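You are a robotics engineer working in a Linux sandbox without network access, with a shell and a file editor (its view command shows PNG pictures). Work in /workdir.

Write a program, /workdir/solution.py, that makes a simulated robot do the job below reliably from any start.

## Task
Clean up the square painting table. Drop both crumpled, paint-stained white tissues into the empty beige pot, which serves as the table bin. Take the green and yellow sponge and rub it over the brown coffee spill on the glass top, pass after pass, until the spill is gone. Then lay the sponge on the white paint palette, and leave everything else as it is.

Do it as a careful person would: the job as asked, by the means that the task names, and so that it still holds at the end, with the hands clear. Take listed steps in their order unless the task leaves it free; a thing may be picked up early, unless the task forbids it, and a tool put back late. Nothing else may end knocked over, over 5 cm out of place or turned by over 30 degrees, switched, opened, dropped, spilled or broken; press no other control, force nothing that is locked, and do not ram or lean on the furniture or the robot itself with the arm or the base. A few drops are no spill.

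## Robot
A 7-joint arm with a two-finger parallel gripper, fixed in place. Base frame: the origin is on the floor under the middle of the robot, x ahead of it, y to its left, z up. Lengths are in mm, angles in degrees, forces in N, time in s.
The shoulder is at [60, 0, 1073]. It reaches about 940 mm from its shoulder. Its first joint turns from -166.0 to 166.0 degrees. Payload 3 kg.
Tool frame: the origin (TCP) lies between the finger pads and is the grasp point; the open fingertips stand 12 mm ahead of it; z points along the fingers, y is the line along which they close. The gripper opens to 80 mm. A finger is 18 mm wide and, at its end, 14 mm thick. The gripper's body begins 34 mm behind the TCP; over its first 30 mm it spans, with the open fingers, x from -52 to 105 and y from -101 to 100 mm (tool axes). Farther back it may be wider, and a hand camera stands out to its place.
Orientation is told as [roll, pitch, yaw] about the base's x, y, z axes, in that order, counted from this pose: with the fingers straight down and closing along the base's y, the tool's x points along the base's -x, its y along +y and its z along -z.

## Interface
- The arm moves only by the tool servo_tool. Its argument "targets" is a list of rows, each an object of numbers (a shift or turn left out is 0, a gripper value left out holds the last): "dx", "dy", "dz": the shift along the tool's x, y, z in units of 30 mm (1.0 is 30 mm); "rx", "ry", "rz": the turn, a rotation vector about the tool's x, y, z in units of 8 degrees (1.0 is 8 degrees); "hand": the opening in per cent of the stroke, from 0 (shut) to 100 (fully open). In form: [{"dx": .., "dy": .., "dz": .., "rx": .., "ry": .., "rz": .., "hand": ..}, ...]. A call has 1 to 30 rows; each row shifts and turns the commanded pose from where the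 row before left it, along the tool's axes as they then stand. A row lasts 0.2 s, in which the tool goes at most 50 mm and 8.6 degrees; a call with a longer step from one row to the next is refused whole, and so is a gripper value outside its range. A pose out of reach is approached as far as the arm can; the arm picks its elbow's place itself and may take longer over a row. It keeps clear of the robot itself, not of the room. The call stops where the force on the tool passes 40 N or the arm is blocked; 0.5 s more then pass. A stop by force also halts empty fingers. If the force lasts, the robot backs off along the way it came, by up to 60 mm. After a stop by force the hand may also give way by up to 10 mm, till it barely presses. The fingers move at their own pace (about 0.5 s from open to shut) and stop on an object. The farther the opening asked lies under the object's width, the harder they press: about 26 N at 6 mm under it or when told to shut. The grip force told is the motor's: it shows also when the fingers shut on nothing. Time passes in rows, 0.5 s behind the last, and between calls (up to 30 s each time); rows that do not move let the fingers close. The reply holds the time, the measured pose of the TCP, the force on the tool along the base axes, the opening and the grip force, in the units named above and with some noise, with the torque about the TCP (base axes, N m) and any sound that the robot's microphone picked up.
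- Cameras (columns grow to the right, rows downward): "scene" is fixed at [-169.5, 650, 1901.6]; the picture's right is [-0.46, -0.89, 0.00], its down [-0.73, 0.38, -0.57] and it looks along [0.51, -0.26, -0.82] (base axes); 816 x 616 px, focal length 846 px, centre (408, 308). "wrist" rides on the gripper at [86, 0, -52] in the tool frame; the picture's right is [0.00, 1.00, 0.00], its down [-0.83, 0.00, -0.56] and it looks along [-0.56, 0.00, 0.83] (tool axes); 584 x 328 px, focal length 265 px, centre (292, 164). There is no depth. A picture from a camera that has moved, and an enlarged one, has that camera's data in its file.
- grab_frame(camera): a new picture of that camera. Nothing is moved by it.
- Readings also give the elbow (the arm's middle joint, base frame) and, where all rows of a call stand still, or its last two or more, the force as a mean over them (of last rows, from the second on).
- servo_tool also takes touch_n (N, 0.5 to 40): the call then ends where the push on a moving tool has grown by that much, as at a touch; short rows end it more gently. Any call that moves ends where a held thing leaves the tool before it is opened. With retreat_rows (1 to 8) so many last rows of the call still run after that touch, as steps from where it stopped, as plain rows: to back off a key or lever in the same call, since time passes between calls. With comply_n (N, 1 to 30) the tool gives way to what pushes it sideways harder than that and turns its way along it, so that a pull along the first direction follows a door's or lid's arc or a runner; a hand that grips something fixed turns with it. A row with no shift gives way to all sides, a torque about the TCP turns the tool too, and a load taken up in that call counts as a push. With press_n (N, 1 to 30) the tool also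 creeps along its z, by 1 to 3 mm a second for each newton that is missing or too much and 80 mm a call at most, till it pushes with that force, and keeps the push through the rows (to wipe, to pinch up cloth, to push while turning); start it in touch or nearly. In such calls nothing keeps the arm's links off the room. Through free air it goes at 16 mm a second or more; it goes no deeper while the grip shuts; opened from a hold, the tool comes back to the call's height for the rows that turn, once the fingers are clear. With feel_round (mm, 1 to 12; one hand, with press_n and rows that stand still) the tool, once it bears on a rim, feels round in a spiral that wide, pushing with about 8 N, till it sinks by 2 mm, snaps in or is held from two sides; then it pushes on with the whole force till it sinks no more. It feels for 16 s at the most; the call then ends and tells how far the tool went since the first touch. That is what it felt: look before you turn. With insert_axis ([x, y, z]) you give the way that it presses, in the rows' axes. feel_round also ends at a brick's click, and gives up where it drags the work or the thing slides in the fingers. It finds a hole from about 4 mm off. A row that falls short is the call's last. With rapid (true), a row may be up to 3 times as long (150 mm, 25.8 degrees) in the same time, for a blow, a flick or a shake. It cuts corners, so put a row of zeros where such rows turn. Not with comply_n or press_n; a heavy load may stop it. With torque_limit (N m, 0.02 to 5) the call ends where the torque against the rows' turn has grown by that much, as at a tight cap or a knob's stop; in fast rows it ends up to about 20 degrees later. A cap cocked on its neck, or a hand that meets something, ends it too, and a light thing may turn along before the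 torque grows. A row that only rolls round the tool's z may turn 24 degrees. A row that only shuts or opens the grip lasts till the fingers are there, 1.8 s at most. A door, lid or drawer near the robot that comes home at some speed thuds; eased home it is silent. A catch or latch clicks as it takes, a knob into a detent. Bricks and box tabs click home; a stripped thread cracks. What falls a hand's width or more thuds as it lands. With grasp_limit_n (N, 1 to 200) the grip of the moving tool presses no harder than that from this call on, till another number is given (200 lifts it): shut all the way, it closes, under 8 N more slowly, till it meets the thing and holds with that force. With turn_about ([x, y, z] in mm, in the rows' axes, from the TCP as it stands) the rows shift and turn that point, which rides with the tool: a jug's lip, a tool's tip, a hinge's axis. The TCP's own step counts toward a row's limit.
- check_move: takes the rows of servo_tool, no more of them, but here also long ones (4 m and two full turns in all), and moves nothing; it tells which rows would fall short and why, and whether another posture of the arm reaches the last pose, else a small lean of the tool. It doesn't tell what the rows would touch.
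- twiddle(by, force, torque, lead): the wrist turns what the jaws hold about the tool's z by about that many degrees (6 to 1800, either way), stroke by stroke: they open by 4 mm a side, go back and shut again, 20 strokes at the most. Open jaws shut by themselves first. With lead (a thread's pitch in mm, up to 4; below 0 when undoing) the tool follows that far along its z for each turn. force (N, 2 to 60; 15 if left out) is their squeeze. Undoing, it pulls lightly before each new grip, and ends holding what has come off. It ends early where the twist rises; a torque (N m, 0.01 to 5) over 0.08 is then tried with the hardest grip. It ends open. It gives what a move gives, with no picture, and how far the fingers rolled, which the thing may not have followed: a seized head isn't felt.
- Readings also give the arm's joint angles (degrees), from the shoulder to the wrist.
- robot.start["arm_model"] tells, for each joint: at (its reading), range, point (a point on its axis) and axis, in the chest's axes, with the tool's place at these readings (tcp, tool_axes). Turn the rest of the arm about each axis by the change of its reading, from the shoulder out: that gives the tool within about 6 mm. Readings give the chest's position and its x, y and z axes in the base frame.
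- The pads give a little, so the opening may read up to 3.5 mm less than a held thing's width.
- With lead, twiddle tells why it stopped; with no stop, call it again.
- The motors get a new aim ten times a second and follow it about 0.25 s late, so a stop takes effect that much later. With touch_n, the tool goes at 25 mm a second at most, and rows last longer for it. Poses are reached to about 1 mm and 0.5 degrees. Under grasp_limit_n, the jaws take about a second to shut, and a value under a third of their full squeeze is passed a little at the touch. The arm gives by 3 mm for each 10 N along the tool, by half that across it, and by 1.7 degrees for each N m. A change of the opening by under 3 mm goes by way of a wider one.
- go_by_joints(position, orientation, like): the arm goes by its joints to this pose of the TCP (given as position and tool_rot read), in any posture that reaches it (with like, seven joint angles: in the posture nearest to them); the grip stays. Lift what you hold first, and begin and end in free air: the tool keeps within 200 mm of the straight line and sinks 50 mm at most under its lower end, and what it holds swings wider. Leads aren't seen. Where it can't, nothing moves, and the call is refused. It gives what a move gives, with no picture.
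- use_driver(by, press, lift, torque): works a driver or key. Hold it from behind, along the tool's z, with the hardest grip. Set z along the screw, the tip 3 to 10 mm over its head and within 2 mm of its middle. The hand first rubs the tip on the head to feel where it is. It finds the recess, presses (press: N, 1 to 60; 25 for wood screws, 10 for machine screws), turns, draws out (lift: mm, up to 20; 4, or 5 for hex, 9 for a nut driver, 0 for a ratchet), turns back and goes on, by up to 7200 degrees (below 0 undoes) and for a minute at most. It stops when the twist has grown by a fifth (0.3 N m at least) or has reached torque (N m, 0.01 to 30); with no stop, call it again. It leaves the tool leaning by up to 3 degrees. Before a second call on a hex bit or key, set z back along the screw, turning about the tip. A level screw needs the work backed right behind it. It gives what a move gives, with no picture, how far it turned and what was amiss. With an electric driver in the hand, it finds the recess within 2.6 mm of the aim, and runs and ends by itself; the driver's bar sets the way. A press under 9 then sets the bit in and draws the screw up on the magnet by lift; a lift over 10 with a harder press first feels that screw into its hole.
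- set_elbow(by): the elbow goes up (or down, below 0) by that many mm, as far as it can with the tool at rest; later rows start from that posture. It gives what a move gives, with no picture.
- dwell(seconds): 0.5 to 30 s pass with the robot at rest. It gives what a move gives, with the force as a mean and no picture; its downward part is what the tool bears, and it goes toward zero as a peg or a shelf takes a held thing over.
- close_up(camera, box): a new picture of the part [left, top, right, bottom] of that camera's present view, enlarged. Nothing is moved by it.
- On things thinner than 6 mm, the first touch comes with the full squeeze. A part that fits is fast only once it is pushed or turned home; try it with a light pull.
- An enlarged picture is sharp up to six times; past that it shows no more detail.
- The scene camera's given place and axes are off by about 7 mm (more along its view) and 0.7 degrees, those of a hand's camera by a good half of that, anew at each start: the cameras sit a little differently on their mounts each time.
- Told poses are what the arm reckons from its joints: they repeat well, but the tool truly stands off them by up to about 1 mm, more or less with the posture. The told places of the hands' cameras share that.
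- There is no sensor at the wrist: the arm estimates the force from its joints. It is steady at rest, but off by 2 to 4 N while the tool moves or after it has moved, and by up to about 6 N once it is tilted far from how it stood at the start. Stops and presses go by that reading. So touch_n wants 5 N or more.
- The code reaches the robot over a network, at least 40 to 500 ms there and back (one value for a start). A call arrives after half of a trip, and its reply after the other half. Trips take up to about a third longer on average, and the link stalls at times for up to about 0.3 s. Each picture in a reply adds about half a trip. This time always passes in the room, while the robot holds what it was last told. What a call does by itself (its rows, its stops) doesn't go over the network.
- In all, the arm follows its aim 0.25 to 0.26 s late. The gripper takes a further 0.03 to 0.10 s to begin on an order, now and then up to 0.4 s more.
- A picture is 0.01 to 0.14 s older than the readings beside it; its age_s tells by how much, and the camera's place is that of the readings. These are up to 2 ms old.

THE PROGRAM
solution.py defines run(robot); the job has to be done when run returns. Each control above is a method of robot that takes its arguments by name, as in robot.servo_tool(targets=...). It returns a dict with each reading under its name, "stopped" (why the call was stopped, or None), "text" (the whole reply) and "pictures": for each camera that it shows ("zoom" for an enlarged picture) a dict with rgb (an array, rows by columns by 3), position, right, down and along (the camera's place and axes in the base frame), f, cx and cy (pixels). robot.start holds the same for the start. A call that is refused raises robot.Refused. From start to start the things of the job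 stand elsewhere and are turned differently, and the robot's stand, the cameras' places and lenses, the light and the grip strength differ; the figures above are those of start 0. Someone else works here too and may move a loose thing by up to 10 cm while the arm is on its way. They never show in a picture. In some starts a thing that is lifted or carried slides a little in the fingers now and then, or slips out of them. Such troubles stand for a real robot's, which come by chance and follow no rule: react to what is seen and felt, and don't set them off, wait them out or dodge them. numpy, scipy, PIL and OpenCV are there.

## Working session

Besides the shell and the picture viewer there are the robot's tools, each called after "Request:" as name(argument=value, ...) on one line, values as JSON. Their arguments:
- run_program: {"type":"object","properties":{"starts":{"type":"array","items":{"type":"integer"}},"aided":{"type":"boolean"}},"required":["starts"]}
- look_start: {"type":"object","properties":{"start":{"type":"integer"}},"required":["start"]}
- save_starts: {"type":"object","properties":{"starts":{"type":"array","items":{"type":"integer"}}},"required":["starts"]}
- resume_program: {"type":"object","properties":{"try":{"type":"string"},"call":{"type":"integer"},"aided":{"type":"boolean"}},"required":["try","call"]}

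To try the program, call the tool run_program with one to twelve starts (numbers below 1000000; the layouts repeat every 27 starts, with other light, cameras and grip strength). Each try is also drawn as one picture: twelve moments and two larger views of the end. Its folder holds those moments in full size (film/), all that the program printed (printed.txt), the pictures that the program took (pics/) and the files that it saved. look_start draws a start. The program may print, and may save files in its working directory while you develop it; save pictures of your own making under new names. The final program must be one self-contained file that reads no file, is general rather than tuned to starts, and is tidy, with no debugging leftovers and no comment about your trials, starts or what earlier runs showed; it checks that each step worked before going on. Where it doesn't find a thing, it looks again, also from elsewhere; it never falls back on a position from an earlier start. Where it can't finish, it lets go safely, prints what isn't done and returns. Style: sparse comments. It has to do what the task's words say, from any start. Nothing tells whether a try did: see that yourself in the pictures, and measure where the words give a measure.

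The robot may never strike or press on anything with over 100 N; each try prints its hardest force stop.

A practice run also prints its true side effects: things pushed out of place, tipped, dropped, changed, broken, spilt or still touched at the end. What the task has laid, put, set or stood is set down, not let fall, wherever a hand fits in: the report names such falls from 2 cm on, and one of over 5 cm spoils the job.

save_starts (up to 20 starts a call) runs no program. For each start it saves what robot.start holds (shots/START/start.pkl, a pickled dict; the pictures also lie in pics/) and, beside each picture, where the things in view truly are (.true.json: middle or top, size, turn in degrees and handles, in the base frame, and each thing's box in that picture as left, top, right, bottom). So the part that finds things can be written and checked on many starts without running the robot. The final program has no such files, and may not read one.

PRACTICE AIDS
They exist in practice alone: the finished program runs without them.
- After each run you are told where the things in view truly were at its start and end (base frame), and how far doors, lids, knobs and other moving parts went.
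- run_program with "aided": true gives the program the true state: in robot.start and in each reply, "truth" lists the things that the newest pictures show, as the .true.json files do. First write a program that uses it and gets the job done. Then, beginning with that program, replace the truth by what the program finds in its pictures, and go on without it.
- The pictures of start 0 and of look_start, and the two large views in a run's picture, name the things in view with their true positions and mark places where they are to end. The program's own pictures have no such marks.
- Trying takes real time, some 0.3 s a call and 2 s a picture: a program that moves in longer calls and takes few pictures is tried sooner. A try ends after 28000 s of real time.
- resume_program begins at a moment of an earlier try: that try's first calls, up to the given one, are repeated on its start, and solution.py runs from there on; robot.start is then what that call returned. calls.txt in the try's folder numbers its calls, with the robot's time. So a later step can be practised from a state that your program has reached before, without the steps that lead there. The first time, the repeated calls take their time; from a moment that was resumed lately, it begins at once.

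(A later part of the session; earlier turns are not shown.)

View /workdir/dev/a.png

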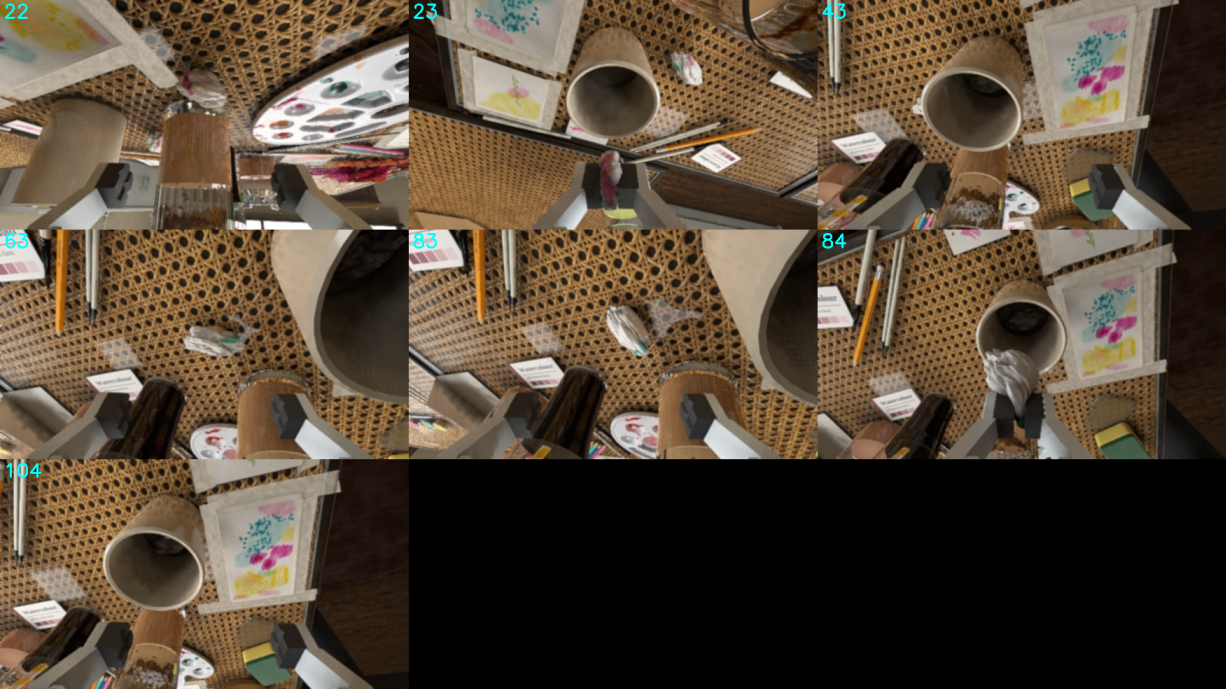

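```bash
cd /workdir && md5sum solution.py runs/029_start160/solution.py && grep -n -i "debug\|truth\|open(\|pickle" solution.py
```

```text
a706e0108dfc71e65c7597e075a5db87  solution.py
a706e0108dfc71e65c7597e075a5db87  runs/029_start160/solution.py
```

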